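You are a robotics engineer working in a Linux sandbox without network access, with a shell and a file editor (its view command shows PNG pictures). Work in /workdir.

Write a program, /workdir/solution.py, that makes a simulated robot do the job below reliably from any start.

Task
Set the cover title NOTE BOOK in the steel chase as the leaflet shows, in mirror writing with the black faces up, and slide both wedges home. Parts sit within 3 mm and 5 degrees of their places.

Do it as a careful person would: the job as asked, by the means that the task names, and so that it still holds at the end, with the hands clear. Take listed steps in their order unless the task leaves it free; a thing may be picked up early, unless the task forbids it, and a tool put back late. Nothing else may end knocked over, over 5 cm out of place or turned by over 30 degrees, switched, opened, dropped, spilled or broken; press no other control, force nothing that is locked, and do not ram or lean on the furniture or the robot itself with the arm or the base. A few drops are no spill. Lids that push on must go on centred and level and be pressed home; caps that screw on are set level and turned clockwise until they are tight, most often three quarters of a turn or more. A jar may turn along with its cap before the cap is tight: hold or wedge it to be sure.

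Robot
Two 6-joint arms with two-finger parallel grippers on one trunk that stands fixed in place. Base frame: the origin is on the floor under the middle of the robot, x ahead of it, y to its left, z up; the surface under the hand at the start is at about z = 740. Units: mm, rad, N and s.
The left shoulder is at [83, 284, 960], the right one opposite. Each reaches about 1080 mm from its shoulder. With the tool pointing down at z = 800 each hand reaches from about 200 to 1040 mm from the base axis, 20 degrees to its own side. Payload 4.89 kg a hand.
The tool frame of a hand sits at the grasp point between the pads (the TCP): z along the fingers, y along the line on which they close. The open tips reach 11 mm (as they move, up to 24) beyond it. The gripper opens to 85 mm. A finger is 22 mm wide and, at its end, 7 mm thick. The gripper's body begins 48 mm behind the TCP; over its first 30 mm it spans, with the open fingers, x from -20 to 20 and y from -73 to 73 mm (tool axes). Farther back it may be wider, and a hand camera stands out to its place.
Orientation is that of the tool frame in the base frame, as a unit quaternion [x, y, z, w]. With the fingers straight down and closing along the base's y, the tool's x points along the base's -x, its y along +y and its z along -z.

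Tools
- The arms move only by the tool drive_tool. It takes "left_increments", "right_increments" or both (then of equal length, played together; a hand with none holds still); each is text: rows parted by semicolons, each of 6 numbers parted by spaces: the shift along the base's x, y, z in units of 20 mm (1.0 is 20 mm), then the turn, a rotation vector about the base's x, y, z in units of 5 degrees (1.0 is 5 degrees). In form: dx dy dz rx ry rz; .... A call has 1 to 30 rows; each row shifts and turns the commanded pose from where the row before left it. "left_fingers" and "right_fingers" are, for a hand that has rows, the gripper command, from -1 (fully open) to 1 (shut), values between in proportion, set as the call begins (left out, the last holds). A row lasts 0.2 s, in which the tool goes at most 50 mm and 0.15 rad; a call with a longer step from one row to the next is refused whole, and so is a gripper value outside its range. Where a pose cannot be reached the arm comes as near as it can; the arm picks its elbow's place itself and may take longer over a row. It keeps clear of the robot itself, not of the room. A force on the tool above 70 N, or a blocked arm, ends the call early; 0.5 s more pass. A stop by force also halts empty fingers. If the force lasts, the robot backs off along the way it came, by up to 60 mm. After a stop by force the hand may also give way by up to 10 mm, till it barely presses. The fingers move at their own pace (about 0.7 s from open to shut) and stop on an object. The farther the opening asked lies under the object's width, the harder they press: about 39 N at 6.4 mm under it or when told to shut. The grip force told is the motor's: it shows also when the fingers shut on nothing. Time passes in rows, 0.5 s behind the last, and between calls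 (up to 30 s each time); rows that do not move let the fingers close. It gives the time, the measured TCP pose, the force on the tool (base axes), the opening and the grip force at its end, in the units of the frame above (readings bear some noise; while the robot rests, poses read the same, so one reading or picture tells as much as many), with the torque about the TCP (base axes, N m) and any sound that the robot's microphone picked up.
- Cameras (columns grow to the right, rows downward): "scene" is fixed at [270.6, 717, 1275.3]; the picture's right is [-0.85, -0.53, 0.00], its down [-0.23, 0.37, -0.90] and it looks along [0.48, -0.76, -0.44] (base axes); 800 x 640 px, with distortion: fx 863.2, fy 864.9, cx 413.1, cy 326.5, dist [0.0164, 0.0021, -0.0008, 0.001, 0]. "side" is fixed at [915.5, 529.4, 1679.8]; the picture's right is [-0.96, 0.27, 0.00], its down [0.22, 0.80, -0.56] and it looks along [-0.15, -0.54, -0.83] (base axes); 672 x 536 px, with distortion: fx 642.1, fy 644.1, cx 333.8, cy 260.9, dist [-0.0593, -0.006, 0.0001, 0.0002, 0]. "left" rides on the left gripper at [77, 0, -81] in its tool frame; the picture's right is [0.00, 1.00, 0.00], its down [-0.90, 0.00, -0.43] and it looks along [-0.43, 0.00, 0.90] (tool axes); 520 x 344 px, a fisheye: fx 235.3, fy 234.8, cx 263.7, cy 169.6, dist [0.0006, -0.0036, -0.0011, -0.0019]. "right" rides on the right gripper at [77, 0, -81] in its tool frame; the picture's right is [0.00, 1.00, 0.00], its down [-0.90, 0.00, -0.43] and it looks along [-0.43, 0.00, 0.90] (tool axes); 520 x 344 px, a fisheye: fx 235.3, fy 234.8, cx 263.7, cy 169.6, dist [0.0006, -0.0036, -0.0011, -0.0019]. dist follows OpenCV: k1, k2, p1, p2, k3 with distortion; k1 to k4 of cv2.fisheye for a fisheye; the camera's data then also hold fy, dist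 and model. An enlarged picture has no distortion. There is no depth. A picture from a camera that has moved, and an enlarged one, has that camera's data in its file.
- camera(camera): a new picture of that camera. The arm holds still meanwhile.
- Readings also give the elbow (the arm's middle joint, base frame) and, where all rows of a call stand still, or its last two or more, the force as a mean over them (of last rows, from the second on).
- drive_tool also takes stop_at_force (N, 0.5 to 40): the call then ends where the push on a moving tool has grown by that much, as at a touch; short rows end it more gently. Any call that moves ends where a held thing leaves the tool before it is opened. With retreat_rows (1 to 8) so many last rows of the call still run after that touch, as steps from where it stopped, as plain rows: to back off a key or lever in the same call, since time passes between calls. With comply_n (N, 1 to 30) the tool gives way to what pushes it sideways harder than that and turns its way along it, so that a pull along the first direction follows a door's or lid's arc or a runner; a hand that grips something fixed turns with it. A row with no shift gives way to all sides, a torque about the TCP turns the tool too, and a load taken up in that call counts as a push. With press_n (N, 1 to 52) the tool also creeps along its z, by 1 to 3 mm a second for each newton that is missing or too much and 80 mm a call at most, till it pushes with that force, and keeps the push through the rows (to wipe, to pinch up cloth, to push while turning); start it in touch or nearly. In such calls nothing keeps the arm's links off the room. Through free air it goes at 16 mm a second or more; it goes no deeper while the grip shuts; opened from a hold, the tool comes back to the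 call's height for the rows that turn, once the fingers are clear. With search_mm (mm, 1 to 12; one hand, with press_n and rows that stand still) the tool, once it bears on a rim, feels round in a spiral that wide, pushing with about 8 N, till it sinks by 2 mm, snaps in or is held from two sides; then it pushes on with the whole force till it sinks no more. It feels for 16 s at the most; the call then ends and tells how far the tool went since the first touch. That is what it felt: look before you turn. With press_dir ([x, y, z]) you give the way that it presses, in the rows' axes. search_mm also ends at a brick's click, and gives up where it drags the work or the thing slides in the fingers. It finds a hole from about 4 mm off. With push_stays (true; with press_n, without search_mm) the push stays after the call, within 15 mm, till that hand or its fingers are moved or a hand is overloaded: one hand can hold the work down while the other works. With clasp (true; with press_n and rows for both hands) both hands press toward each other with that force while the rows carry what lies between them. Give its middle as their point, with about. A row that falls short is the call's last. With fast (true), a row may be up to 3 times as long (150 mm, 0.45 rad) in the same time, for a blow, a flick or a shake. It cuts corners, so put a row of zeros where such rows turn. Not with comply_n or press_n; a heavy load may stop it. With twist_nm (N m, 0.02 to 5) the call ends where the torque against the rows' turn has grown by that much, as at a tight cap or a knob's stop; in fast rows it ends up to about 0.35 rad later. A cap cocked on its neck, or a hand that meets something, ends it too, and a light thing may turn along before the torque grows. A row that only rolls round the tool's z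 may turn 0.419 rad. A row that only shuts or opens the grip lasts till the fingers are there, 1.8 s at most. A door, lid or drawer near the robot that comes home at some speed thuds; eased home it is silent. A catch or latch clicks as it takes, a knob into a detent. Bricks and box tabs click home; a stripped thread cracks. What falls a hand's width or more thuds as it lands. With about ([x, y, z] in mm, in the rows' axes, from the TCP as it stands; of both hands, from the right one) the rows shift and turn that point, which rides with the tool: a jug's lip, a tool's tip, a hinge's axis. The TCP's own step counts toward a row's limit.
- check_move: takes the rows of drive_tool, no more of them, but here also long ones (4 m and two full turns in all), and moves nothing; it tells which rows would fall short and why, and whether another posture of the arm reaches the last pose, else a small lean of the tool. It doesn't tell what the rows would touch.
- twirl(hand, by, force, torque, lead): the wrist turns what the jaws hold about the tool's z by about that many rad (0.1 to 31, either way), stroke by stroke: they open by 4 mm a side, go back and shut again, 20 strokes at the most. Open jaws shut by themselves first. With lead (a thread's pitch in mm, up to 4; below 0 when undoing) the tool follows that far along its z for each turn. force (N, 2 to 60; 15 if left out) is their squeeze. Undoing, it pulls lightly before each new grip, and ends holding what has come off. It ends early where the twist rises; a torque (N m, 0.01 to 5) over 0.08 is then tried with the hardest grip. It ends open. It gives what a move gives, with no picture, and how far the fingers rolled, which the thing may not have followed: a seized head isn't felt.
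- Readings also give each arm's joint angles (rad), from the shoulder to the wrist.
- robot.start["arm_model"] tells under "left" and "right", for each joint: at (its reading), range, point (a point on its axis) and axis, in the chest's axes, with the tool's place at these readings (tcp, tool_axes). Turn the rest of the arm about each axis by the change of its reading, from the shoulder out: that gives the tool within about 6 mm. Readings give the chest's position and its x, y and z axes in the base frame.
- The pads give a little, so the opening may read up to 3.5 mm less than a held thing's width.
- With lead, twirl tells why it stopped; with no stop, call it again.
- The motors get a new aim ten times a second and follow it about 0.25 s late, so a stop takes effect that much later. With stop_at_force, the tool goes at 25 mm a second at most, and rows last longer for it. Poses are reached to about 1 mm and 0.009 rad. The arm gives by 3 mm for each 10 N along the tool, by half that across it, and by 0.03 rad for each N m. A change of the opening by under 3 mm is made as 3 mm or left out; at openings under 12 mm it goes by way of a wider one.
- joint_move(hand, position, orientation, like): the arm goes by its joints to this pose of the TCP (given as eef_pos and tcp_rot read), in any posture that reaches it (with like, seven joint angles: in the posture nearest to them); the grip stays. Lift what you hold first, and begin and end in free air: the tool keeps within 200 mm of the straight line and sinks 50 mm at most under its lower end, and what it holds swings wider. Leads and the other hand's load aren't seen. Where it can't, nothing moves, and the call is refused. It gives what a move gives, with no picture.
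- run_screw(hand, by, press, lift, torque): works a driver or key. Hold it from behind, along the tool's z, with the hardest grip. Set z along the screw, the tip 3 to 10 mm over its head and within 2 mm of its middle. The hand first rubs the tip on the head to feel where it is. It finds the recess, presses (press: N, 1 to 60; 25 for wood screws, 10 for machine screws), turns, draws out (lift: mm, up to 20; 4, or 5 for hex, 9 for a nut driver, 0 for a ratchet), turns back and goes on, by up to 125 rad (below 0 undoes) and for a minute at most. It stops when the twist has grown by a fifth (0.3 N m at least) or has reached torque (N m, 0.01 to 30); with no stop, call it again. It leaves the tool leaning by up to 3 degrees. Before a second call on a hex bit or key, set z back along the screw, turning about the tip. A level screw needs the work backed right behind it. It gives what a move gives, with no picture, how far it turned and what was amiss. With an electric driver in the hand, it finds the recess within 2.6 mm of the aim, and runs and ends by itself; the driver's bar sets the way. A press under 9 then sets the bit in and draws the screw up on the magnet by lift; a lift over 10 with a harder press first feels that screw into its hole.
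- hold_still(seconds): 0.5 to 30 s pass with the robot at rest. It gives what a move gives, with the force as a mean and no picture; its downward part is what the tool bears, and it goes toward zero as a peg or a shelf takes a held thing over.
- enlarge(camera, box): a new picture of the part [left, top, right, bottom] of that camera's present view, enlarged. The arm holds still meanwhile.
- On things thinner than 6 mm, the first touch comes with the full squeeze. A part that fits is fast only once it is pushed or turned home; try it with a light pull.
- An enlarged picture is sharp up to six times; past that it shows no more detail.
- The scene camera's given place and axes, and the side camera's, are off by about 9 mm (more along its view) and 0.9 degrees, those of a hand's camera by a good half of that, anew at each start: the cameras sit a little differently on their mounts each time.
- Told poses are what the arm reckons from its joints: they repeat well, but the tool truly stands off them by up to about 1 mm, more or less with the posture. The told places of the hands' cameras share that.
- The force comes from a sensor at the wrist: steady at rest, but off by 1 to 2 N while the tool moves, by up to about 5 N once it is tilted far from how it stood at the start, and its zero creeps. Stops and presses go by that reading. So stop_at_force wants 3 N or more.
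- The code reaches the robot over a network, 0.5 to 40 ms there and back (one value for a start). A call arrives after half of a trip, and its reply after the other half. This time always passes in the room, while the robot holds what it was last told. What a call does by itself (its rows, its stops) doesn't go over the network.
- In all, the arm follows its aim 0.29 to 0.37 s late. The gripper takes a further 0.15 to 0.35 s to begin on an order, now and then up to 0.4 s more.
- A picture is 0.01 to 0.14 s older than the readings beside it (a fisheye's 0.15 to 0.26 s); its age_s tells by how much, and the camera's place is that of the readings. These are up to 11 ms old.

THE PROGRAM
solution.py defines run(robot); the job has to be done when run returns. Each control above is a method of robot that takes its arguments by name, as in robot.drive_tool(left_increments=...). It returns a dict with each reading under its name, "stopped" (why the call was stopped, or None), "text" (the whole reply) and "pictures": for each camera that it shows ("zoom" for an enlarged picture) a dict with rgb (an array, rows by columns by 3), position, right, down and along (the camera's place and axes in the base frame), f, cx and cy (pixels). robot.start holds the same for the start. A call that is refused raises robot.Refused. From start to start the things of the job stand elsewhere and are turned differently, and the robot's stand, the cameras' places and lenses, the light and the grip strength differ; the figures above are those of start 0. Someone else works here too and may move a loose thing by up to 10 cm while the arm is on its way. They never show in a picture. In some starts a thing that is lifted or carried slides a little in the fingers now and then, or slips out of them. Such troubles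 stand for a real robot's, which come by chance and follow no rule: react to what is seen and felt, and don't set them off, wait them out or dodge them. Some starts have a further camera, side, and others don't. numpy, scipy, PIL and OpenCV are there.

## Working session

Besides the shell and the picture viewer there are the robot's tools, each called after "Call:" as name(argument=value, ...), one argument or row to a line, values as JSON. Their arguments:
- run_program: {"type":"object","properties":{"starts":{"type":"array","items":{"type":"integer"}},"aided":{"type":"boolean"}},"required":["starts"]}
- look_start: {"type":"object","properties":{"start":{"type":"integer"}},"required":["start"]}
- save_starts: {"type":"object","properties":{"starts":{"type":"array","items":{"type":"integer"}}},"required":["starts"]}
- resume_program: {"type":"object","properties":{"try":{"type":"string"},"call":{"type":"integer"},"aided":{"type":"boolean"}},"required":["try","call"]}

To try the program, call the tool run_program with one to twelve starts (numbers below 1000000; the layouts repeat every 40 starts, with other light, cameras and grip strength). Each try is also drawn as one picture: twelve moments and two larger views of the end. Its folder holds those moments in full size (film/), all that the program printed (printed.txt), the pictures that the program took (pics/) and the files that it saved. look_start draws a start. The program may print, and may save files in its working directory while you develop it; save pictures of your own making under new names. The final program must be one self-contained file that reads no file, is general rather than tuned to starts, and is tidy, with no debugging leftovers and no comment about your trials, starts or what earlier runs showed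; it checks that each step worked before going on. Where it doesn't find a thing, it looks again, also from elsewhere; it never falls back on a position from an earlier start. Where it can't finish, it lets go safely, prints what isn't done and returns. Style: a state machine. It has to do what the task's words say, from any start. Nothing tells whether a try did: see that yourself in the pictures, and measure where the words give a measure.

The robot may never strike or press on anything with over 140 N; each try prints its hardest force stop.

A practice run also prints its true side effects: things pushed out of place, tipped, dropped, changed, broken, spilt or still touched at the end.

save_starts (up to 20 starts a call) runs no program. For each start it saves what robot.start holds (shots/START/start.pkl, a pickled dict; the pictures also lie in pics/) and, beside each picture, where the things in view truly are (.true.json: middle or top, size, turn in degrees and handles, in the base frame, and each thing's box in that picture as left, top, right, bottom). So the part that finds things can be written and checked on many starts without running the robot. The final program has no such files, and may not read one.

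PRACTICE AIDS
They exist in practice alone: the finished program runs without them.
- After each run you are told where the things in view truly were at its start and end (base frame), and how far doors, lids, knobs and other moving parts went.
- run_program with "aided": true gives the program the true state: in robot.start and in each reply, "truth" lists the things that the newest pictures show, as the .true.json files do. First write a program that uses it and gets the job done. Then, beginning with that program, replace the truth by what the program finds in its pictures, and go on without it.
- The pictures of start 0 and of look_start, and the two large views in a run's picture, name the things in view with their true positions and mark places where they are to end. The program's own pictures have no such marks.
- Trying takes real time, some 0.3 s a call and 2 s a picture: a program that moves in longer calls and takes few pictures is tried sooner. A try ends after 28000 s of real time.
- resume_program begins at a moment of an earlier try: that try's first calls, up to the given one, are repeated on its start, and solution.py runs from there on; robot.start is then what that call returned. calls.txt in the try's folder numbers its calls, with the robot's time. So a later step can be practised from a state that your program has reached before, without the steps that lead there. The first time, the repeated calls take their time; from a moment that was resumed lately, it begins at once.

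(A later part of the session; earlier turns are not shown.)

```bash
cd /workdir; cat src/e_recognise.py src/g_grips.py
```

```text
# ---------------------------------------------------------------- finding parts in views

PART_MATERIALS = ("orange", "brass", "walnut", "lead", "beech")
LOOKALIKES = {"brass": ("beech",), "walnut": ("beech", "dark brown"), "orange": ("beech",)}
SURE_RATING, FAIR_RATING = 0.7, 0.55
STREWN = 40000


def own_share(view, material):
    """How surely a pixel belongs to a part of this material, whose shaded sides may look like another."""
    return sum(view.share(shade) for shade in (material, *LOOKALIKES.get(material, ())))


def blobs(view, material, level, ignored, floor=None):
    """The patches of a material as (outline in pixels, middle in the room, area in mm2, whole).

    On the chase's floor, given as a mask, lead is grey on grey and is told by its sharp edges.
    """
    scale = view.scale(view.on_plane(np.array([260.0, 260.0]), level))
    size = 2 * max(1, round(0.9 * scale)) + 1
    usable = view.free() & ~ignored
    core = (view.share(material) > 0.5) & usable
    if material == "brass":
        rim = morph(core, cv2.MORPH_DILATE, 3 * size)
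        core = morph(core | (rim & (view.share("black") > 0.5)), cv2.MORPH_CLOSE, size)
    if floor is not None:
        rough = np.abs(view.colours(1.0) - view.colours(1.0 + scale))[..., 2] > 0.035
        core |= morph(rough & floor & view.free(), cv2.MORPH_CLOSE, 2 * round(11 * scale) + 1)
    core = morph(core, cv2.MORPH_OPEN, size)
    own = morph((own_share(view, material) > 0.5) & usable, cv2.MORPH_OPEN, size)
    edge = ~morph(view.free(), cv2.MORPH_ERODE, 5)
    found = []
    for pixels in components(core, 50 * scale ** 2):
        patch = np.zeros(core.shape, bool)
        patch[pixels[:, 1], pixels[:, 0]] = True
        if (view.share(material)[patch] > 0.5).mean() < 0.25:
            continue
        for _ in range(20 if material == "walnut" else 2):
            patch |= morph(patch, cv2.MORPH_DILATE, size) & own
        outline = hull(np.argwhere(patch)[:, ::-1])
        ground = view.on_plane(outline, level).astype(np.float32)
        moments = cv2.moments(ground[:, :2].copy())
        if moments["m00"] > 90:
            middle = np.array([moments["m10"], moments["m01"], level * moments["m00"]]) / moments["m00"]
            found.append((outline, middle, moments["m00"], not edge[patch].any()))
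    return found


def fit_outlines(kind, sightings, middle):
    """Poses, from every way to lie, at which the part's outlines are those sighted, and their misfits."""
    poses = np.array([pose(middle, turn("z", yaw) @ kind.resting(face))
                      for face in range(6) for yaw in range(0, 360, 40)])
    targets = []
    for view, outline in sightings:
        reach = outline @ COMPASS.T
        trusted = sample(morph(view.free(), cv2.MORPH_ERODE, 7).astype(np.float32), outline[reach.argmax(axis=0)])
        targets.append((view, reach.max(axis=0) + 0.5, (trusted > 0.9) / view.scale(middle)))

    def misses(places, shown):
        corners = apply(places, kind.corners)
        return np.concatenate([((view.project(corners) @ COMPASS.T + shown[..., None]).max(axis=1) - reach)
                               * weight - 0.3 * (weight > 0) for view, reach, weight in targets], axis=1)

    steps = np.diag([1, 1, 1] + [2 / kind.size.max()] * 3)
    for round_ in range(14):
        shown = np.zeros((len(poses), 8))
        if kind.material == "lead":  # its upright faces mirror the ground and do not show
            facing_up = poses[:, 2, :3] @ kind.normals.T > 0.55
            shown -= 1e4 * (facing_up @ np.eye(8)[np.array(kind.FACES)].sum(axis=1) == 0)
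        miss = misses(poses, shown)
        slopes = np.stack([(misses(nudged(poses, np.tile(0.05 * s, (len(poses), 1))), shown) - miss) / 0.05
                           for s in steps], axis=2)
        weighted = (slopes / np.maximum(np.abs(miss), 0.7)[..., None]).transpose(0, 2, 1)
        damping = np.diag([0.3] * 3 + [30 if round_ < 3 else 0.3] * 2 + [0.3])
        poses = nudged(poses, -np.linalg.solve(weighted @ slopes + damping, weighted @ miss[..., None])[..., 0] @ steps)
    return poses, np.minimum(np.abs(miss), 4).mean(axis=1)


class Evidence:
    """Rates poses of a kind of part by its edges, its material and its black face in the views."""

    def __init__(self, kind, views, middle, top_only=False, cover=(), held=False):
        self.kind, self.top_only, self.layers = kind, top_only, []
        for view in views:
            scale = view.scale(middle)
            visible = (view.free() | held) & ~view.paint(cover)
            own, light = own_share(view, kind.material), view.colours()[..., 2]
            maps = np.float32(np.dstack([own, light, visible, view.share("black")]))
            levels = []
            for width in (1.4, 0.45):
                blur = max(1.0, round(0.55 * width * scale, 1))
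                colours = view.colours(blur) * np.float32([1, 1, 0.6])
                levels.append((max(width * scale, 1.2), colours, cv2.GaussianBlur(maps, (0, 0), blur)))
            self.layers.append((view, levels))

    def rate(self, poses, fine=True):
        """From about 0 (nothing there) to about 1 for each pose."""
        sums = np.sum([self._rate_view(view, *levels[fine], poses) for view, levels in self.layers], axis=0)
        edges, outline, faces, glyph = sums[::2] / (sums[1::2] + 1e-6)
        if self.kind.material == "lead":
            return edges * faces
        rating = 0.6 * edges + 0.4 * faces if self.top_only else 0.4 * edges + 0.3 * outline + 0.3 * faces
        if self.kind.glyph is None:
            return rating
        return 0.6 * rating + 0.4 * np.where(sums[7] > 0.25, glyph, 0.35)

    def facing(self, poses, view):
        """Per pose and face: the cosine of the angle at which the view meets it."""
        normals = self.kind.normals @ poses[:, :3, :3].transpose(0, 2, 1)
        return (unit(view.eye - apply(poses, self.kind.middles)) * normals).sum(axis=2), normals[..., 2]

    def _shown(self, values, visible):
        """Ratings of points, with a middling one for those that are hidden."""
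        return visible * values + (1 - visible) * (0.85 if self.top_only else 0.45)

    def _rate_view(self, view, width, colours, maps, poses):
        kind = self.kind
        facing, upward = self.facing(poses, view)
        shown = facing > 0.03
        if self.top_only or kind.material == "lead":
            shown &= upward > 0.55
        corners = view.project(apply(poses, kind.corners))
        start, end = corners[:, kind.edges[:, 0]], corners[:, kind.edges[:, 1]]
        across = unit(end - start)[..., ::-1] * [1, -1]
        across *= np.sign(((start - corners.mean(axis=1, keepdims=True)) * across).sum(axis=2, keepdims=True))
        points = start[:, :, None] + np.linspace(0.1, 0.9, 6)[:, None] * (end - start)[:, :, None]
        outer, inner = points + width * across[:, :, None], points - width * across[:, :, None]
        on_edge = sample(colours, points)  # a joint between like parts is a dark line, not a step
        contrast = sum(np.linalg.norm(sample(colours, side) - on_edge, axis=3) for side in (outer, inner))
        outer, inner = sample(maps, outer), sample(maps, inner)
        sides = shown[:, kind.edge_faces].sum(axis=2)[..., None]
        length = np.sqrt(np.linalg.norm(end - start, axis=2))[..., None] * (sides > 0)
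        visible = np.minimum(outer[..., 2], inner[..., 2])
        edges = self._shown(np.minimum(1.3 * contrast / (contrast + 0.1), 1), visible)
        outline = self._shown(inner[..., 0] - outer[..., 0], visible)
        on_faces = sample(maps, view.project(apply(poses, kind.face_points.reshape(-1, 3)))).reshape(-1, 6, 25, 4)
        own = self._shown(on_faces[..., 0], on_faces[..., 2]).mean(axis=2)
        glyph, glyph_weight = np.zeros((2, len(poses)))
        if kind.glyph is not None:
            own[:, 0], glyph = self._rate_glyph(sample(maps, view.project(apply(poses, kind.glyph[0]))), facing[:, 0])
            glyph_weight = np.clip(0.4 + 4 * facing[:, 0], 0, 1)
        area = kind.areas * facing * shown
        return [(edges * length).mean(axis=2).sum(axis=1), length.sum(axis=(1, 2)),
                (outline * length * (sides == 1)).mean(axis=2).sum(axis=1), (length * (sides == 1)).sum(axis=(1, 2)),
                (own * area).sum(axis=1), area.sum(axis=1), glyph * glyph_weight, glyph_weight]

    def _rate_glyph(self, samples, facing):
        """How brassy the shoulder is, and how well the black face fits: by its pattern or, edge on, by its colour."""
        wanted = self.kind.glyph[1]
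        brass, light, visible, black = samples.transpose(2, 0, 1)
        tone = visible * (np.average(light, 1, visible + 1e-6)[:, None] - light)
        strength = np.maximum(np.linalg.norm(tone, axis=1), 0.2 * len(wanted) ** 0.5)
        pattern = tone @ unit(wanted - wanted.mean()) / strength
        edge_on = np.clip((0.7 - facing) / 0.2, 0, 1)
        colour = np.minimum(1.2 * np.average(self._shown(black, visible), 1, wanted), 0.9)
        shoulder = np.average(self._shown(np.minimum(brass + black * edge_on[:, None], 1), visible), 1, 1 - wanted)
        return shoulder, pattern + edge_on * (colour - pattern)

    def climb(self, place, spread, axes=np.eye(3), first=120):
        """The best pose near this one, and its rating. spread: mm along and degrees about the axes."""
        random = np.random.default_rng(0)
        spread = np.append(spread[:3], np.radians(spread[3:]))
        settled = np.repeat([2.0, 5 / self.kind.size.max()], 3)
        for round_ in range(12):
            steps = (random.uniform(-1, 1, (120 if round_ else first, 6)) * spread).reshape(-1, 3) @ axes.T
            steps = steps.reshape(-1, 6)
            steps[0] = 0
            best = np.argsort(-self.rate(nudged(place, steps), fine=round_ > 3))
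            place = nudged(place, steps[best[:12 if round_ else 1]].mean(axis=0))[0]
            spread = np.minimum(spread * (0.8 if round_ else 1), settled)
        return place, float(self.rate(place[None])[0])


def laid_flat(kind, place, most=16.0):
    """The pose set level on the face that it nearly lies on; None if it leans more than this."""
    normals = kind.normals @ place[:3, :3].T
    normal = normals[normals[:, 2].argmin()]
    if -normal[2] < np.cos(np.radians(most)):
        return None
    return pose(place[:3, 3], Rotation.align_vectors([-UP], [normal])[0].as_matrix() @ place[:3, :3])


def crossing(sightings, z):
    """The point at which the sight lines to these outlines meet; in doubt, at this height."""
    matrix, vector = np.diag([0, 0, 0.01]), 0.01 * z * UP
    for view, outline in sightings:
        ray = unit(view.rays((outline.min(axis=0) + outline.max(axis=0)) / 2))
        matrix, vector = matrix + np.eye(3) - np.outer(ray, ray), vector + view.eye - ray * (ray @ view.eye)
    return np.linalg.solve(matrix, vector)


def guesses_by_outline(material, sightings, middle):
    """For each kind of this material, the poses at which it would show these outlines."""
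    fits = [(kind, *fit_outlines(kind, sightings, middle)) for kind in KINDS.values() if kind.material == material]
    least = min(misfit.min() for _, _, misfit in fits)
    return [(kind, poses[misfit < least + 0.9]) for kind, poses, misfit in fits]


def guesses_by_trial(material, views, outline, levels, cover):
    """For each kind of this material, the fittest of poses that are strewn over an outline and then bred."""
    random = np.random.default_rng(0)
    masks = [np.where(v.free() & ~v.paint(cover), own_share(v, material) + v.share("black") > 0.4, 0.5) for v in views]
    masks = [cv2.blur(np.float32(mask), (9, 9)) for mask in masks]
    low, high = outline[:, :2].min(axis=0), outline[:, :2].max(axis=0)
    guesses = []
    for kind in (kind for kind in KINDS.values() if kind.material == material):
        evidence = Evidence(kind, views, outline.mean(axis=0), cover=cover)
        inner = np.concatenate([kind.corners - 2 * np.sign(kind.corners), 0.8 * kind.middles])
        turns = Rotation.create_group("O" if kind.size.max() < 40 else "D2").as_matrix()
        lying = np.array([pose(rotation=kind.resting(face)) for face in range(6)])
        poses = shifted(lying, -np.outer(kind.lowest(lying), UP))[random.integers(6, size=STREWN)]
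        poses = nudged(poses, np.column_stack([random.uniform(low, high, (STREWN, 2)), random.choice(levels, STREWN),
                                               np.outer(random.uniform(0, 2 * np.pi, STREWN), UP)]))
        for round_, (kept, spread) in enumerate([(2000, 2.5), (2000, 2.0), (400, 1.5)] + [(150, 1.5), (150, 1.0)] * 3):
            if round_ < 3:
                points = apply(poses, inner)
                fitness = sum(sample(mask, view.project(points)).mean(axis=1) for view, mask in zip(views, masks))
            else:
                fitness = evidence.rate(poses, fine=False)
            parents = poses[np.argsort(-fitness)[:kept]]
            steps = random.normal(0, spread, (10 * kept, 6)) * np.repeat([1, 2.5 / kind.size.max()], 3)
            children = nudged(np.repeat(parents, 10, axis=0), steps)
            children[::4, :3, :3] = children[::4, :3, :3] @ random.choice(turns, len(children[::4]))
            poses = np.concatenate([parents, children])
        guesses.append((kind, poses))
    return guesses


def recognise(guesses, views, levels, cover, expected=None):
    """The best (kind, pose, rating) that can be made of these guesses.

    levels: the heights that the part may lie on; cover: the solids of other parts;
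    expected: a (kind, pose) that is likelier than others.
    """
    def hovering(kind, place):
        return min(kind.lowest(place) - levels, key=abs)

    def odds(kind, place):
        likely = expected is not None and kind is expected[0] \
            and angle_between(kind.nearest_twin(place, expected[1]), expected[1]) < 15
        return 0.04 * kind.upright(place) + 0.04 * likely - 0.02 * np.clip(abs(hovering(kind, place)) - 1, 0, 5)

    rated = []
    for kind, poses in guesses:
        if len(poses):
            evidence = Evidence(kind, views, poses[0, :3, 3], cover=cover)
            ratings = np.concatenate([evidence.rate(poses[i:i + 2000], fine=False) for i in range(0, len(poses), 2000)])
            rated += [(ratings[i] + odds(kind, poses[i]), evidence, poses[i]) for i in np.argsort(-ratings)[:60]]
    tried, results = [], [(-1, None, None, 0.0)]
    for _, evidence, place in sorted(rated, key=lambda g: -g[0]):
        kind, swing = evidence.kind, 150 / evidence.kind.size.max()
        if len(tried) == 7 or any(k is kind and angle_between(kind.nearest_twin(place, p), p) < 12
                                  and distance(place, p) < 5 for k, p in tried):
            continue
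        tried.append((kind, place))
        place, rating = evidence.climb(place, (1.2, 1.2, 1.2, swing, swing, swing))
        level = laid_flat(kind, place)
        if level is not None:
            level, level_rating = evidence.climb(level, (0.8, 0.8, 0.8, 0, 0, 0.4 * swing))
            if level_rating > rating - 0.03:
                place, rating = level, level_rating
        results.append((rating + odds(kind, place), kind, place, rating))
    _, kind, place, rating = max(results, key=lambda r: r[0])
    if kind is not None and abs(hovering(kind, place)) < 4:
        sight = unit(np.mean([view.eye for view in views], axis=0) - place[:3, 3])
        place = shifted(place, -sight * hovering(kind, place) / sight[2])
    return kind, place, rating


def slid_in_hand(kind, view, place, tool_axes):
    """The pose of a held part if it is clearly not the one believed; else None. Lead only mirrors the hand."""
    if kind.material == "lead":
        return None
    evidence = Evidence(kind, [view], place[:3, 3], held=True)
    _, rating = evidence.climb(place, (1.5, 0.5, 1.5, 0, 60 / kind.size.max(), 1), tool_axes)
    results = [evidence.climb(place, (12, 0.5, 9, 0, 14, 1), tool_axes, first=2500)]
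    length, closing = place[:3, kind.size.argmax()], tool_axes[:, 1]
    if kind.size.max() > 50 and abs(length @ closing) < 0.5:
        axes = np.column_stack([length, closing, np.cross(length, closing)])
        results.append(evidence.climb(place, (0.6 * kind.size.max(), 0.5, 2, 0, 4, 1), axes, first=2500))
    other, other_rating = max(results, key=lambda result: result[1])
    return other if other_rating > max(rating + 0.08, FAIR_RATING) else None
# ---------------------------------------------------------------- planning grips

OPPOSITE_FACES = ((0, 1), (2, 4), (3, 5))
STEEPEST = 62.0  # degrees that the tool may lean


class Grips:
    """Ways to hold a part: tool poses in the part's frame, widths, and how good each is."""

    def __init__(self, tools, widths, merits):
        self.tools, self.widths, self.merits = tools, widths, merits

    def __getitem__(self, chosen):
        return Grips(self.tools[chosen], self.widths[chosen], self.merits[chosen])

    def __len__(self):
        return len(self.widths)


def grips_between(kind, first, second):
    """The grips with the pads on these two faces, at every pitch and depth."""
    closing = unit(kind.normals[first] - kind.normals[second])
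    forward = np.eye(3)[0 if first == 0 else 2]
    plane = np.array([forward, np.cross(closing, forward)])
    faces = kind.solid[np.array(kind.FACES)[[first, second]]]
    shared = cv2.intersectConvexConvex(*(hull(face @ plane.T) for face in faces))[1][:, 0]
    low, high = shared.min(axis=0), shared.max(axis=0)
    spots = box_corners(*(np.arange(a + 0.75, b, 1.5) for a, b in zip(low, high)), [0])[:, :2]
    spots = spots[[depth_inside(shared, spot) > 0 for spot in spots]]
    sides = [(face[0] - spots @ plane) @ normal / (closing @ normal)
             for face, normal in zip(faces, kind.normals[[first, second]])]
    tips = box_corners(*(np.linspace(a - 4, b + 4, 15 if b - a < 40 else 23) for a, b in zip(low, high)), [0])[:, :2]
    tools, widths, merits = [], [], []
    for pitch in np.radians(np.arange(0, 360, 15)):
        along = np.array([np.cos(pitch), np.sin(pitch)])
        offsets = spots - tips[:, None]
        under = (np.abs(offsets @ along + 17) < 17) & (np.abs(offsets @ [-along[1], along[0]]) < FINGER / 2)
        for tip, covered in zip(tips, under):
            area = covered.sum() * 1.5 ** 2
            if area < 35:
                continue
            width, middle = (sides[0] - sides[1])[covered].max(), (sides[0] + sides[1])[covered].mean() / 2
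            if width > WIDEST - 15:
                continue
            z = along @ plane
            position = tip @ plane + middle * closing - tip_reach(width) * z
            if ((kind.solid - position) @ z).min() < -42:
                continue
            lever = np.linalg.norm(spots[covered].mean(axis=0))
            for y in (closing, -closing):
                tools.append(pose(position, np.column_stack([np.cross(y, z), y, z])))
                widths.append(width)
                merits.append(1.5 * np.sqrt(min(area / 260, 1)) - 0.012 * lever - 0.003 * width)
    return tools, widths, merits


@functools.cache
def grips_of(kind):
    columns = zip(*(grips_between(kind, *pair) for pair in OPPOSITE_FACES))
    return Grips(*(np.array(sum(column, [])) for column in columns))


@functools.cache
def turnovers(kind):
    """For each face: the faces that one grip can turn it onto, and how many such turns the part is from upright."""
    def can_turn(a, b):
        axis = np.cross(kind.normals[a], kind.normals[b])
        return np.linalg.norm(axis) > 0.9 and np.ptp(kind.solid @ unit(axis)) < WIDEST - 15 and kind.stands_on(b)

    onto = [[b for b in range(6) if can_turn(a, b)] for a in range(6)]
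    steps = [0 if kind.upright(pose(rotation=kind.resting(face))) else 9 for face in range(6)]
    for _ in range(4):
        steps = [min([steps[a]] + [steps[b] + 1 for b in onto[a]]) for a in range(6)]
    return onto, steps


def ways_to_pick(arm, terrain, part, grips):
    """Of these grips the ones that get at the part, their merits counting the room; and the openings to come with."""
    tools = part.place @ grips.tools
    spare = np.minimum(*(arm.wrist(shifted(tools, rise * UP))[1] for rise in (0, 30)))
    tips = apply(tools, hand_points(grips.widths, grips.widths)[:, HAND[:, 2] == 0][:, :30])
    possible = (lean_of(tools) < STEEPEST) & (spare >= 0) & (terrain.clearance(tips) >= 0)
    grips, tools, spare = grips[possible], tools[possible], spare[possible]
    rooms = []
    for gap in (7.0, 4.0):
        points = hand_points(grips.widths, grips.widths + 2 * gap)
        clear = [arm.clearance(terrain, shifted(tools, rise * way_out(tools)), points) for rise in (0, 18)]
        rooms.append(np.minimum(np.minimum(*clear), gap - 2))
    room = np.maximum(*rooms)
    grips.merits = grips.merits + 0.45 * np.sqrt(np.maximum(room, 0)) - 0.008 * lean_of(tools) \
        + 0.01 * np.minimum(spare, 25)
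    openings = grips.widths + np.where(rooms[0] >= rooms[1], 14, 8)
    return grips[room >= 0], openings[room >= 0]


def ways_to_land(arm, terrain, chase, slot, grips):
    """Yields (index of grip, merit, pose of the part as it lands, pose after the slide) for setting it in the chase."""
    kind = slot.kind
    underside = along_outline(kind.corners[4:], 14) + 6 * UP
    for landing, twin in itertools.product(slot.landings, kind.symmetries):
        places = chase @ landing @ twin, chase @ slot.slid(landing) @ twin
        chosen = np.flatnonzero(lean_of(places[0] @ grips.tools) < (8 if len(grips) > 1 else 25))
        own_room = terrain.clearance(apply(chase @ landing, underside)[None])[0]
        if own_room < 0 or not len(chosen):
            continue
        some = grips[chosen]
        points = hand_points(some.widths, some.widths + RELEASE)
        down, slid = (arm.clearance(terrain, place @ some.tools, points) for place in places)
        merits = some.merits + 0.35 * np.sqrt(np.clip(np.minimum(down, own_room), 0, 3)) \
            + 0.35 * np.sqrt(np.clip(slid, 0, 2)) - 0.8 * (slid < 0)
        for index, merit in zip(chosen[down >= 0], merits[down >= 0]):
            yield index, merit, *places


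def way_to_rest(arm, terrain, kind, face, grips, spots):
    """The best (index of grip, pose of the part) for laying it on this face at one of these spots, or None."""
    rest = pose(rotation=kind.resting(face))
    rest = shifted(rest, -kind.lowest(rest) * UP)
    tools = rest @ grips.tools
    lowest = apply(tools, hand_points(grips.widths, grips.widths + 10))[..., 2].min(axis=1)
    merits = grips.merits + 0.3 * np.sqrt(np.clip(lowest - 1.5, 0, 4)) - 0.008 * lean_of(tools)
    order = [i for i in np.argsort(-merits) if lowest[i] > 2 and lean_of(tools[i]) < STEEPEST]
    by_attitude = {tuple(tools[i, :3, :3].round(1).ravel()): i for i in order[::-1]}
    onto, steps = turnovers(kind)
    next_axis = np.cross(kind.normals[face], kind.normals[min(onto[face], key=steps.__getitem__)])
    for index in sorted(by_attitude.values(), key=lambda i: -merits[i]):
        places = np.array([flat(*spot, yaw) @ rest for spot in spots for yaw in range(0, 360, 15)])
        tools = places @ grips.tools[index]
        points = hand_points(grips.widths[index], grips.widths[index] + 10)
        down, lifted = (arm.clearance(terrain, shifted(tools, rise * UP), points) for rise in (0, 10))
        free = (down >= 0) & (lifted >= 8) & (arm.wrist(shifted(tools, 50 * UP))[1] > 10)
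        cost = np.repeat(np.arange(len(spots)), 24) * 0.15 + 0.5 * tools[:, 0, 0] + 0.5 * np.abs(tools[:, 0, 2])
        cost += (steps[face] > 0) * 2 * np.abs(places[:, 1, :3] @ next_axis)
        if free.any():
            return index, places[np.where(free, cost, np.inf).argmin()]
    return None


def way_to_push(arm, terrain, chase, slot, way):
    """Where the shut fingers begin and end a push of the slot's part, and whether that takes it home; or None.

    They push with their narrow, upright sides, as low as they can so that the part does not tip.
    """
    across = np.cross(UP, way)
    outline = along_outline(apply(slot.place, slot.kind.corners[4:]), 60)
    travel, middle = slot.short_of_home(way), slot.place[:3, 3] @ across
    options = []
    for height, offset, heading in itertools.product((3.0, WALL + 2.3), np.arange(-12, 12.1, 1.0), (0, 180)):
        aside = np.abs(outline @ across - middle - offset)
        behind = outline[aside < 7] @ way
        bearing = outline[aside < 7][behind < behind.min() + 3] @ across if len(behind) else [0]
        if np.ptp(bearing) < 3.5 or height > 0.8 * np.ptp(outline @ way) and height > WALL:
            continue
        start = ((outline[aside < 11] @ way).min() - FINGER / 2 - 3.5) * way + (middle + offset) * across
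        rotation = turn("z", heading + np.degrees(np.arctan2(way[1], way[0]))) @ DOWN
        length = 3.5 + (min(travel, 20) if height > WALL else travel)
        options.append((chase @ pose(start + (height + tip_reach(0)) * UP, rotation), length,
                        -0.08 * abs(offset) - 1.5 * (height > WALL)))
    if not options:
        return None
    starts, lengths, merits = map(np.array, zip(*options))
    direction = chase[:3, :3] @ way
    strokes = np.outer(lengths - 4, direction)
    room = np.min([arm.clearance(terrain, shifted(starts, share * strokes), hand_points(0, 0))
                   for share in (0, 0.5, 1)], axis=0)
    merits += 0.5 * np.sqrt(np.clip(room, 0, 2)) + 0.2 * starts[:, :3, 0] @ arm.tool[:3, 0]
    if room.max() < 0:
        return None
    best = np.where(room >= 0, merits, -np.inf).argmax()
    return starts[best], shifted(starts[best], direction * lengths[best]), lengths[best] >= travel


def way_to_drag(arm, terrain, part):
    """Where the shut fingertips press on a part's top, and the shift that leaves it the most room; or None."""
    kind, place = part.kind, part.place
    roofs = apply(place, kind.solid)[np.array(kind.FACES)]
    top = roofs[(kind.normals @ place[2, :3]).argmax()].mean(axis=0)
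    inner = apply(place, kind.corners - 1.5 * np.sign(kind.corners))
    underside = along_outline(inner[list(kind.FACES[kind.face_down(place)])], 12) + 2 * UP
    around = (underside[::3, None] + at_height(16 * COMPASS[::5], 0)).reshape(-1, 3)
    bearing = arm.bearing(top)[0]
    tools = np.array([pose(top + offset, turn("z", bearing) @ turn("y", -lean) @ turn("z", heading) @ DOWN)
                      for lean in (0, 25) for heading in range(-90, 90, 15)
                      for offset in box_corners((0, -4, 4), (0, -4, 4), [0])]) @ pose(-tip_reach(0) * UP)
    tools = shifted(tools, np.outer(top[2] - apply(tools, hand_points(0, 0))[..., 2].min(axis=1), UP))
    merits = []
    shifts = [length * direction for length in (16, 32) for direction in at_height(COMPASS[::2], 0)]
    for shift in shifts:
        swept = (underside + np.linspace(0.2, 1, 9)[:, None, None] * shift).reshape(1, -1, 3)
        room = (terrain.height(around + shift) < underside[:, 2].min()).mean()
        tippy = np.ptp(underside @ unit(shift)) < 0.5 * np.ptp(inner[:, 2])
        nearer = unit(arm.shoulder - top) @ unit(shift)
        merits.append(room - 0.3 * tippy + 0.05 * nearer if terrain.clearance(swept)[0] >= 0 else -np.inf)
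    for index in np.argsort(merits)[::-1][:np.isfinite(merits).sum()]:
        room = np.min([arm.clearance(terrain, shifted(tools, share * shifts[index] + UP), hand_points(0, 0))
                       for share in (0, 0.5, 1)], axis=0)
        if room.max() >= 0:
            best = np.where(room >= 0, np.minimum(room, 2) - 0.1 * lean_of(tools), -np.inf).argmax()
            return tools[best], shifts[index]
    return None
```

```bash
cd /workdir; cat src/f_arm.py src/b_parts.py
```

```text
# ---------------------------------------------------------------- the arms

SHOULDERS = {"left": np.array([60.0, 420.0, 960.0]), "right": np.array([60.0, -420.0, 960.0])}
PARKED = {"left": pose((540, 440, 1090), DOWN), "right": pose((540, -470, 1090), DOWN)}
WIDEST = 85.0
FINGER = 22.0
RELEASE = 5.0  # how much wider than a part the fingers open to leave it in the chase


class Trouble(Exception):
    """A step did not go as planned."""


def tip_reach(opening):
    """How far the fingertips stand beyond the TCP; they swing on links."""
    return np.sqrt(57.0 ** 2 - ((opening - 13.5) / 2) ** 2) - 33.7


def finger_thickness(from_tip):
    return min(7 + 0.2 * from_tip, 12.0)


def make_hand():
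    """Points on the hand: x, y, z in the tool's frame, and how they follow the shut and the open fingers."""
    rows = []
    for side, x, up in itertools.product((-1, 1), np.linspace(-11, 11, 5), (0, 4, 9, 15, 23, 36)):
        rows += [(x, side * out * finger_thickness(up), -up, side * (1 - out), side * out, 1) for out in (0, 0.5, 1)]
    rows += [(x, side * 28, -46, 0, side, 1) for side in (-1, 1) for x in (-16, 0, 16)]
    body = [box_corners((-24, 0, 24), np.linspace(-76, 76, 7), (-46, -80)),
            box_corners((62, 100), (-19, 19), (-68, -108)), box_corners((-60,), (-28, 0, 28), (-60, -118))]
    body += [np.column_stack([50 * COMPASS[::4], np.full(10, z)]) for z in (-70, -125, -180)]
    return np.array(rows + [(*point, 0, 0, 0) for point in np.concatenate(body)])


HAND = make_hand()
BALL = 66 * unit(np.array([p for p in box_corners((-1, 0, 1), (-1, 0, 1), (-1, 0)) if p.any()]))


def hand_points(shut, opening):
    """Points of the hand with its fingers anywhere between two openings, or a stack of such."""
    shut, opening = (np.asarray(width, float)[..., None] for width in np.broadcast_arrays(shut, opening))
    y = HAND[:, 1] + (HAND[:, 3] * shut + HAND[:, 4] * opening) / 2
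    return np.stack([np.broadcast_to(HAND[:, 0], y.shape), y, HAND[:, 2] + HAND[:, 5] * tip_reach(shut)], axis=-1)


def finger_solids(opening):
    """Boxes around the fingers and their links, as they stand in the camera's view."""
    inner, tip = opening / 2 - 1, tip_reach(opening)
    return [box for s in (-1, 1) for box in (box_corners((-12, 12), (s * inner, s * (inner + 14)), (tip - 42, tip + 1)),
                                             box_corners((-16, 16), (s * (inner - 6), s * 73), (-78, tip - 37)))]


def way_out(tools):
    """The steepest direction in which the open fingers slide off a part."""
    closing = tools[..., :3, 1]
    return unit(UP - closing * closing[..., 2:])


class Arm:
    """One arm with its hand and camera."""

    def __init__(self, robot, side):
        self.robot, self.side, self.reading = robot, side, robot.start
        self.shoulder = SHOULDERS[side]
        self.lens = robot.start["pictures"][side]
        self.mount = inverse(self.tool) @ camera_pose(self.lens)
        self.camera = Camera()
        self.load = None  # corners of what it holds, in the tool's frame
        self.width = None

    @property
    def tool(self):
        rotation = Rotation.from_quat(self.reading[self.side + "_tcp_rot"]).as_matrix()
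        return pose(self.reading[self.side + "_eef_pos"], rotation)

    @property
    def opening(self):
        return float(self.reading[self.side + "_opening"])

    @property
    def force(self):
        return np.array(self.reading[self.side + "_wrist_force"], float)

    # -- what it can reach

    def bearing(self, points):
        """Direction from the shoulder in degrees, and level distance."""
        out = points - self.shoulder
        return np.degrees(np.arctan2(out[..., 1], out[..., 0])), np.hypot(out[..., 0], out[..., 1])

    def wrist(self, tools):
        """For a stack of tool poses: the joints of the wrist, and the mm of reach left over (below 0: none)."""
        outward = 1 if self.side == "left" else -1
        along = tools[:, :3, 2]
        last = tools[:, :3, 3] - 242 * along
        bearing, far = self.bearing(last)
        pan = np.radians(bearing) + outward * np.arcsin(134 / np.maximum(far, 135))
        sideways = np.column_stack([-np.sin(pan), np.cos(pan), 0 * pan])
        link = np.cross(along, sideways)
        middle = last - 100 * unit(link)
        first = middle + outward * 134 * sideways
        rolled_over = (tools[:, :3, 0] * unit(link)).sum(axis=1) > np.cos(np.radians(16))
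        awkward = rolled_over | (np.linalg.norm(link, axis=1) < 0.35) | (far < 300) | (outward * last[:, 1] < -230)
        spare = 808 - np.linalg.norm(first - self.shoulder, axis=1)
        return np.stack([last, middle, first], axis=1), np.where(awkward, -1000, spare)

    def clearance(self, terrain, tools, points):
        """The margin that these points of the tool and the wrist keep at each pose; -1 if none, or out of reach."""
        joints, spare = self.wrist(tools)
        result, within = np.full(len(tools), -1.0), spare >= 0
        if within.any():
            balls = (joints[within][:, :, None] + BALL).reshape(within.sum(), -1, 3)
            carried = apply(tools[within], points if points.ndim == 2 else points[within])
            result[within] = terrain.clearance(np.concatenate([carried, balls], axis=1))
        return result

    def drawn_in(self, tool):
        """The pose, moved towards the shoulder if it lies too far out."""
        inward = unit((self.shoulder - tool[:3, 3]) * [1, 1, 0])
        for _ in range(4):
            spare = self.wrist(tool[None])[1][0]
            if -500 < spare < 3:
                tool = shifted(tool, inward * (6 - spare))
        return tool

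    # -- moving

    def between(self, start, end, step=35.0):
        """Poses in a line to the end, a row apart, that turn the way on which the wrist does not roll over."""
        leans, headings = [], []
        for tool in (start, end):
            lean = Rotation.align_vectors([tool[:3, 2]], [-UP])[0]
            bearing = self.bearing(tool[:3, 3])[0]
            leans.append(lean.as_rotvec(degrees=True))
            headings.append(bearing + wrap(yaw_of(lean.as_matrix().T @ tool[:3, :3] @ DOWN) - bearing))
        turning = np.linalg.norm(leans[1] - leans[0]) + abs(headings[1] - headings[0])
        count = int(max(distance(start, end) / step, turning / 7.5)) + 1
        shares = np.arange(1, count + 1)[:, None] / count
        rotations = (Rotation.from_rotvec(leans[0] + shares * (leans[1] - leans[0]), degrees=True)
                     * Rotation.from_rotvec(UP * (headings[0] + shares * (headings[1] - headings[0])), degrees=True))
        positions = start[:3, 3] + shares * (end[:3, 3] - start[:3, 3])
        return np.array([pose(p, r @ DOWN) for p, r in zip(positions, rotations.as_matrix())])

    def through(self, stations, step=35.0):
        ends = [self.tool, *stations]
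        legs = [self.between(a, b, step) for a, b in zip(ends, ends[1:]) if not np.allclose(a, b)]
        return np.concatenate(legs or [ends[-1][None]])

    def drive(self, path, opening=None, **options):
        """Takes the tool through these poses, a row each. Tells whether it was stopped."""
        if opening is not None:
            options[self.side + "_fingers"] = float(np.clip(1 - 2 * opening / WIDEST, -1, 1))
        for first in range(0, len(path), 30):
            poses = np.concatenate([[self.tool], path[first:first + 30]])
            turns = Rotation.from_matrix(poses[1:, :3, :3] @ poses[:-1, :3, :3].transpose(0, 2, 1))
            rows = np.hstack([np.diff(poses[:, :3, 3], axis=0) / 20, turns.as_rotvec(degrees=True) / 5]).round(5)
            options[self.side + "_increments"] = ";".join(" ".join(f"{v + 0:.5f}" for v in row) for row in rows)
            self.reading = self.robot.drive_tool(**options)
            if self.load is not None and self.opening < self.width - 4:
                self.load = None
                raise Trouble("the part slipped out of the fingers")
            if self.reading["stopped"]:
                return True
        return False

    def move(self, *stations, opening=None, step=35.0):
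        """Goes through free air, and comes to rest."""
        path = self.through(stations, step)
        stopped = self.drive(np.concatenate([path, path[-1:]]), opening)
        if stopped or distance(self.tool, path[-1]) > 6 or angle_between(self.tool, path[-1]) > 3:
            raise Trouble("the arm did not get there: " + str(self.reading["stopped"]))

    def feel(self, goal, force, slow=10.0):
        """Goes straight on, the last mm slowly, until it meets this force. Tells whether it did."""
        start = self.tool
        rest = distance(start, goal) - slow
        brisk = shifted(goal, unit(start[:3, 3] - goal[:3, 3]) * slow)
        path = [self.between(start, brisk, 4.5), self.between(brisk, goal, 1.2)] if rest > 1 else \
            [self.between(start, goal, 1.2)]
        return self.drive(np.concatenate(path), stop_at_force=force)

    def press(self, goal, force):
        """Like feel, but it makes up for what the arm gives under a load."""
        way, unloaded = unit((goal - self.tool)[:3, 3]), self.force
        for _ in range(5):
            load = (unloaded - self.force) @ way
            if load < 0.8 * force and (goal - self.tool)[:3, 3] @ way < 0.25:
                return False
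            if load >= 0.8 * force or self.feel(goal, max(force - load, 3), slow=14):
                return True
        return False

    def fingers(self, opening):
        if opening > 0:
            self.load = None
        self.drive([self.tool], opening)

    def route(self, terrain, goal, opening, level, detours, shunned=None):
        """Stations of a short free way to a pose, or None. It avoids passing over the shunned outline."""
        points = hand_points(*sorted([self.opening, opening]))
        if self.load is not None:
            points = np.concatenate([points, self.load, (self.load[:, None] + self.load).reshape(-1, 3) / 2])
        ends = np.array([self.tool, goal])
        at_ends = self.clearance(terrain, ends, points)
        best, least = None, np.inf
        for height in (0, 100, 150, 230, 330):
            raised = [self.drawn_in(shifted(end, UP * max(level + height - end[2, 3], 0))) for end in ends]
            turning = self.between(*raised, step=1e3)
            halfway = turning[(len(turning) - 1) // 2][:3, :3]
            for detour in (None, *detours):
                aside = [] if detour is None else [pose([*detour[:2], max(p[2, 3] for p in raised)], halfway)]
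                stations = [raised[0], *aside, raised[1], goal]
                length = sum(distance(a, b) for a, b in zip([self.tool] + stations, stations))
                if length >= least:
                    continue
                path = self.through(stations, 12.0)
                if shunned is not None:
                    length += 400 * any(depth_inside(shunned, p) > 0 for p in path[:, :3, 3])
                near_end = np.linalg.norm(path[:, None, :3, 3] - ends[:, :3, 3], axis=2) < 30
                needed = np.where(near_end, np.minimum(at_ends, 3), 8).min(axis=1)
                if length < least and (self.clearance(terrain, path, points) >= needed).all():
                    best, least = stations, length
        return best

    # -- looking

    def viewpoints(self, terrain, target, away):
        """Free poses of the tool from which the camera sees the target from so far away."""
        bearing = self.bearing(target)[0]
        tools = []
        for lean, heading in itertools.product((0, 16, 32), range(-120, 121, 30)):
            rotation = turn("z", bearing) @ turn("y", -lean) @ turn("z", heading) @ DOWN
            for across, down in itertools.product((-0.4, 0, 0.4), (-0.25, -0.08, 0.1)):
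                seen = apply(self.mount, away * unit(np.array([across, down, 1])))
                tools.append(pose(target - rotation @ seen, rotation))
        tools = np.array(tools)
        eyes = apply(tools, self.mount[None, :3, 3])
        sight = target + np.linspace(0.3, 1, 8)[:, None] * (eyes - target)
        free = self.clearance(terrain, shifted(tools, -10 * UP), hand_points(0, WIDEST)) >= 8
        return tools[free & (terrain.clearance(sight) >= 5) & (self.wrist(tools)[1] > 5)]

    def look(self, target, radius):
        """An enlarged picture of what lies within the radius of a point."""
        local = apply(inverse(self.tool @ self.mount), target)
        off_axis = np.arctan2(np.hypot(*local[:2]), local[2])
        middle = np.array([self.lens["cx"], self.lens["cy"]]) + self.lens["f"] * off_axis * unit(local[:2])
        half = self.lens["f"] * np.arctan(radius / np.linalg.norm(local))
        size = np.array(self.lens["rgb"].shape[1::-1]) - 1
        box = np.concatenate([np.clip(middle - half, 0, size - 40), np.clip(middle + half, 40, size)])
        reply = self.robot.enlarge(camera=self.side, box=[round(edge) for edge in box])
        hand = finger_solids(self.opening) + ([] if self.load is None else [self.load])
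        return View(reply["pictures"]["zoom"], self.camera, [apply(self.tool, solid) for solid in hand])
# ---------------------------------------------------------------- the parts

CHASE_OUTSIDE, CHASE_INSIDE = np.array([202.0, 162.0]), np.array([170.0, 130.0])
RIM_SEEN = CHASE_OUTSIDE - 0.6       # its edges are rounded
BOARD_SIZE = (320.0, 840.0)
TABLE = 740.0                        # about; the true height is felt
WALL, FLOOR, BOARD = 12.0, 7.0, 12.0  # rim over floor, floor over board, board over table
TO_HEAD, TO_LEFT = np.array([0.0, 1.0, 0.0]), np.array([-1.0, 0.0, 0.0])
RELIEF = 3.0                         # the black face stands this far proud of the brass
LETTERS = {"N": 26, "O": 21.8, "T": 20, "E": 18, "B": 18.8, "K": 23.8}  # widths of their bodies
WEDGE_FORCE = 9.0                    # a wedge is driven until it bears this,
BITE = 1.5                           # or until it is this far past its place

# The black faces as seen from above: half width, then strokes as (thickness, points).
RING = [(7.45 * np.cos(a), 8.7 * np.sin(a)) for a in np.linspace(0, 2 * np.pi, 33)]
GLYPHS = {
    "N": (11.8, [(5, [(-9.3, 12), (-9.3, -12)]), (5, [(9.3, 12), (9.3, -12)]), (5, [(-9.9, -12), (9.9, 12)])]),
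    "O": (9.7, [(4, RING)]),
    "T": (8.9, [(3.6, [(-10, 8.5), (10, 8.5)]), (4.8, [(0, 9), (0, -12)])]),
    "E": (7.5, [(4.5, [(5.2, -12), (5.2, 12)]), (3.5, [(9, 8.6), (-9, 8.6)]), (3.5, [(9, 0.1), (-5, 0.1)]),
                (3.5, [(9, -8.6), (-9, -8.6)])]),
    "B": (8.1, [(4.3, [(5.9, -12), (5.9, 12)]),
                (3.8, [(6, 8.6), (-2, 8.6), (-4.3, 7.3), (-5, 5), (-4.3, 2.4), (-1.5, 0.3), (6, 0.3)]),
                (3.8, [(-2, 0.2), (-5.1, -1.8), (-5.9, -4.5), (-5.1, -7.2), (-2.5, -8.6), (6, -8.6)])]),
    "K": (10.5, [(5, [(8, -12), (8, 12)]), (3.8, [(-9, 12), (5.6, -1)]), (4.4, [(-9, -12), (1.5, 1)])]),
    "rule": (50, [(2.4, [(-52, 0), (52, 0)])]),
}


class Kind:
    """A kind of part: an upright prism on a four-sided outline, about its own middle."""
    FACES = [(0, 1, 2, 3), (7, 6, 5, 4), (0, 4, 5, 1), (1, 5, 6, 2), (2, 6, 7, 3), (3, 7, 4, 0)]

    def __init__(self, name, material, outline, height, half_turns=""):
        self.name, self.material, self.height = name, material, height
        self.outline = np.array(outline, float)
        self.corners = np.array([(x, y, z) for z in (height / 2, -height / 2) for x, y in outline])
        self.size = np.ptp(self.corners, axis=0)
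        self.symmetries = [np.eye(4)] + [pose(rotation=turn(axis, 180)) for axis in half_turns]
        self.faces = self.corners[np.array(self.FACES)]
        self.middles = self.faces.mean(axis=1)
        across = np.cross(self.faces[:, 2] - self.faces[:, 0], self.faces[:, 3] - self.faces[:, 1])
        self.normals, self.areas = unit(across), np.linalg.norm(across, axis=1) / 2
        sides = [{frozenset(e) for e in zip(f, f[1:] + f[:1])} for f in self.FACES]
        edges = sorted(set.union(*sides), key=sorted)
        self.edges = np.array([sorted(e) for e in edges])
        self.edge_faces = np.array([[i for i, s in enumerate(sides) if e in s] for e in edges])
        s, t = (g.reshape(-1, 1, 1) for g in np.meshgrid(*[np.linspace(0.1, 0.9, 5)] * 2))
        a, b, c, d = self.faces.transpose(1, 0, 2)
        self.face_points = ((a + s * (b - a)) * (1 - t) + (d + s * (c - d)) * t).transpose(1, 0, 2)
        self.glyph = self._glyph(*GLYPHS[name]) if name in GLYPHS else None
        self.solid = self.corners + [0, 0, RELIEF] * (self.corners[:, 2:] > 0) * (name in GLYPHS)

    def _glyph(self, half_width, strokes):
        """Points of the printing face, and how black each is."""
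        half = self.size[:2] / 2
        image = np.zeros(np.round(half[::-1] * 20).astype(int), np.float32)
        for thickness, points in strokes:
            line = np.round((np.array(points) + half) * 10).astype(np.int32)
            cv2.polylines(image, [line], False, 1.0, round(thickness * 10))
        y, x = np.indices(image.shape) / 10 - half[::-1, None, None]
        image *= (np.abs(x) < half_width) & (np.abs(y) < 10.3)
        columns, rows = (np.linspace(1.2 - h, h - 1.2, n) for h, n in zip(half, (15, 16)))
        points = box_corners(columns, rows, [self.height / 2 + 0.7 * RELIEF])
        return points, sample(cv2.GaussianBlur(image, (0, 0), 4), (points[:, :2] + half) * 10)

    def resting(self, face):
        """A rotation that lays this face down."""
        return Rotation.align_vectors([-UP], [self.normals[face]])[0].as_matrix()

    def stands_on(self, face):
        """Whether its weight falls well within this face."""
        moments = cv2.moments(hull(self.outline))
        weight = np.array([moments["m10"], moments["m01"], 0]) / moments["m00"]
        rotation = self.resting(face)
        return depth_inside(self.faces[face] @ rotation.T, rotation @ weight) > 3.6

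    def face_down(self, place):
        return int((self.normals @ place[2, :3]).argmin())

    def upright(self, place, within=50):
        return max((place @ s)[2, 2] for s in self.symmetries) > np.cos(np.radians(within))

    def roofs(self, place):
        """The faces that look upwards."""
        return list(apply(place, self.solid)[np.array(self.FACES)][self.normals @ place[2, :3] > 0.05])

    def lowest(self, poses):
        return apply(poses, self.solid)[..., 2].min(axis=-1)

    def nearest_twin(self, place, wanted):
        """Of the poses that look the same as this one, the one turned most like the wanted one."""
        return max((place @ s for s in self.symmetries), key=lambda p: np.trace(p[:3, :3].T @ wanted[:3, :3]))


def rectangle(width, depth):
    return [(-width / 2, -depth / 2), (width / 2, -depth / 2), (width / 2, depth / 2), (-width / 2, depth / 2)]


def make_kinds():
    kinds = [Kind(name, "brass", rectangle(width, 25), 21, "z" * (name in "NO")) for name, width in LETTERS.items()]
    kinds += [
        Kind("rule", "brass", rectangle(101, 8), 21, "z"),
        Kind("spacer", "lead", rectangle(17, 25), 19, "xyz"),
        Kind("bar", "beech", rectangle(133, 20), 18, "xyz"),
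        Kind("block", "beech", rectangle(30, 58), 18, "xyz"),
        Kind("long stick", "walnut", [(-66, -20.5), (66, 1.5), (66, 20.5), (-66, 20.5)], 18),
        Kind("short stick", "walnut", [(-10.5, -39), (-2.5, -39), (10.5, 39), (-10.5, 39)], 18),
        Kind("wedge", "orange", [(-15, -9.5), (15, -12), (15, 12), (-15, 9.5)], 20, "x"),
    ]
    return {kind.name: kind for kind in kinds}


KINDS = make_kinds()


class Slot:
    """The place of a part in the chase, with u to the right and v towards the foot.

    The part is lowered at one of its landings (shifts in u and v, and a turn), slid to the
    left until slack mm are left, let go, and pushed the rest of the way.
    """

    def __init__(self, name, u, v, yaw=0.0, landings=((7, 18, 0), (7, 22, 0)), slack=0.5, way=TO_HEAD):
        self.kind, self.slack, self.way = KINDS[name], slack, way
        self.home = flat(u, -v, self.kind.height / 2, yaw)
        self.landings = [flat(u + du, -v - dv, self.kind.height / 2, yaw + turned) for du, dv, turned in landings]
        self.is_wedge = name == "wedge"
        self.place = None     # where its part was last seen, in the frame of the chase
        self.stirred = False  # whether the part was touched since
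        self.stops = []       # the ways in which a push has brought it to a stop
        self.pushes = self.full_pushes = 0
        self.adoptions = 0    # how often a loose part was found to lie here already

    def take(self, place):
        """Its part now lies on the floor about here."""
        place = self.kind.nearest_twin(place, self.home)
        self.place = flat(*place[:2, 3], self.home[2, 3], yaw_of(place))
        self.stirred, self.stops, self.pushes, self.full_pushes = True, [], 0, 0

    def on_its_way(self, place):
        """Whether a part that lies so needs only to be pushed home."""
        way = np.linspace(self.home, self.landings[0], 30)[:, :3, 3]
        return np.linalg.norm(way - place[:3, 3], axis=1).min() < 10 and abs(place[2, 3] - self.home[2, 3]) < 3 \
            and angle_between(self.kind.nearest_twin(place, self.home), self.home) < 12

    def slid(self, landing):
        """A landing, moved to the left as far as the part goes while it is held."""
        if self.slack is None:
            return landing
        left = [apply(place, self.kind.corners)[:, 0].min() for place in (self.home, landing)]
        return shifted(landing, [left[0] - left[1], 0, 0])

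    def short_of_home(self, way):
        """How far the farthest corner has yet to go this way; of a wedge, the hindmost."""
        home, now = (apply(place, self.kind.corners) @ way for place in (self.home, self.place))
        return home.min() - now.min() if self.is_wedge else (home - now).max()

    def ways_to_go(self):
        """The ways in which the part still wants a push: a wedge until it is tight, the others to close a gap."""
        if self.pushes >= 6 + 2 * self.is_wedge:
            return []
        if self.is_wedge:
            return [self.way] if self.short_of_home(self.way) > (0.8 * len(self.stops) or -0.4 * BITE) else []
        return [way for way in (TO_HEAD, TO_LEFT) if self.short_of_home(way) > 1.4 + 0.7 * self.stops.count(tuple(way))]

    def sits_well(self):
        if self.place is None or self.is_wedge and not self.stops and self.short_of_home(self.way) > 0:
            return False
        return distance(self.place, self.home) < 3 and angle_between(self.place, self.home) < 5


def make_slots():
    """The forme in the leaflet's order."""
    def line(names, v):
        edges = 30 + np.cumsum([0] + [KINDS[name].size[0] for name in names])
        return [Slot(name, (left + right) / 2, v) for name, left, right in zip(names, edges, edges[1:])]

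    taper = np.degrees(np.arctan(2.5 / 30))
    return [
        Slot("bar", 66.5, 10),
        Slot("block", 15, 49),
        *line(["spacer", "E", "T", "O", "N"], 32.5),
        Slot("rule", 80.5, 49, slack=0.8),
        *line(["spacer", "K", "O", "O", "B"], 65.5),
        Slot("short stick", 143.7, 39, landings=[(7, 28, 0), (7, 32, 0)], slack=1.2),
        Slot("long stick", 66, 98.5, landings=[(7, dv, -yaw) for dv in (9, 11, 13) for yaw in (5, 6.5, 8)]),
        Slot("wedge", 69.1, 119.2, taper, [(du, dv, -taper) for du in (62, 66) for dv in (-3, -5)], None, TO_LEFT),
        Slot("wedge", 159.3, 37.7, -90 - taper, [(du, dv, taper) for du in (-3, -5) for dv in (50, 58)], None),
    ]
```

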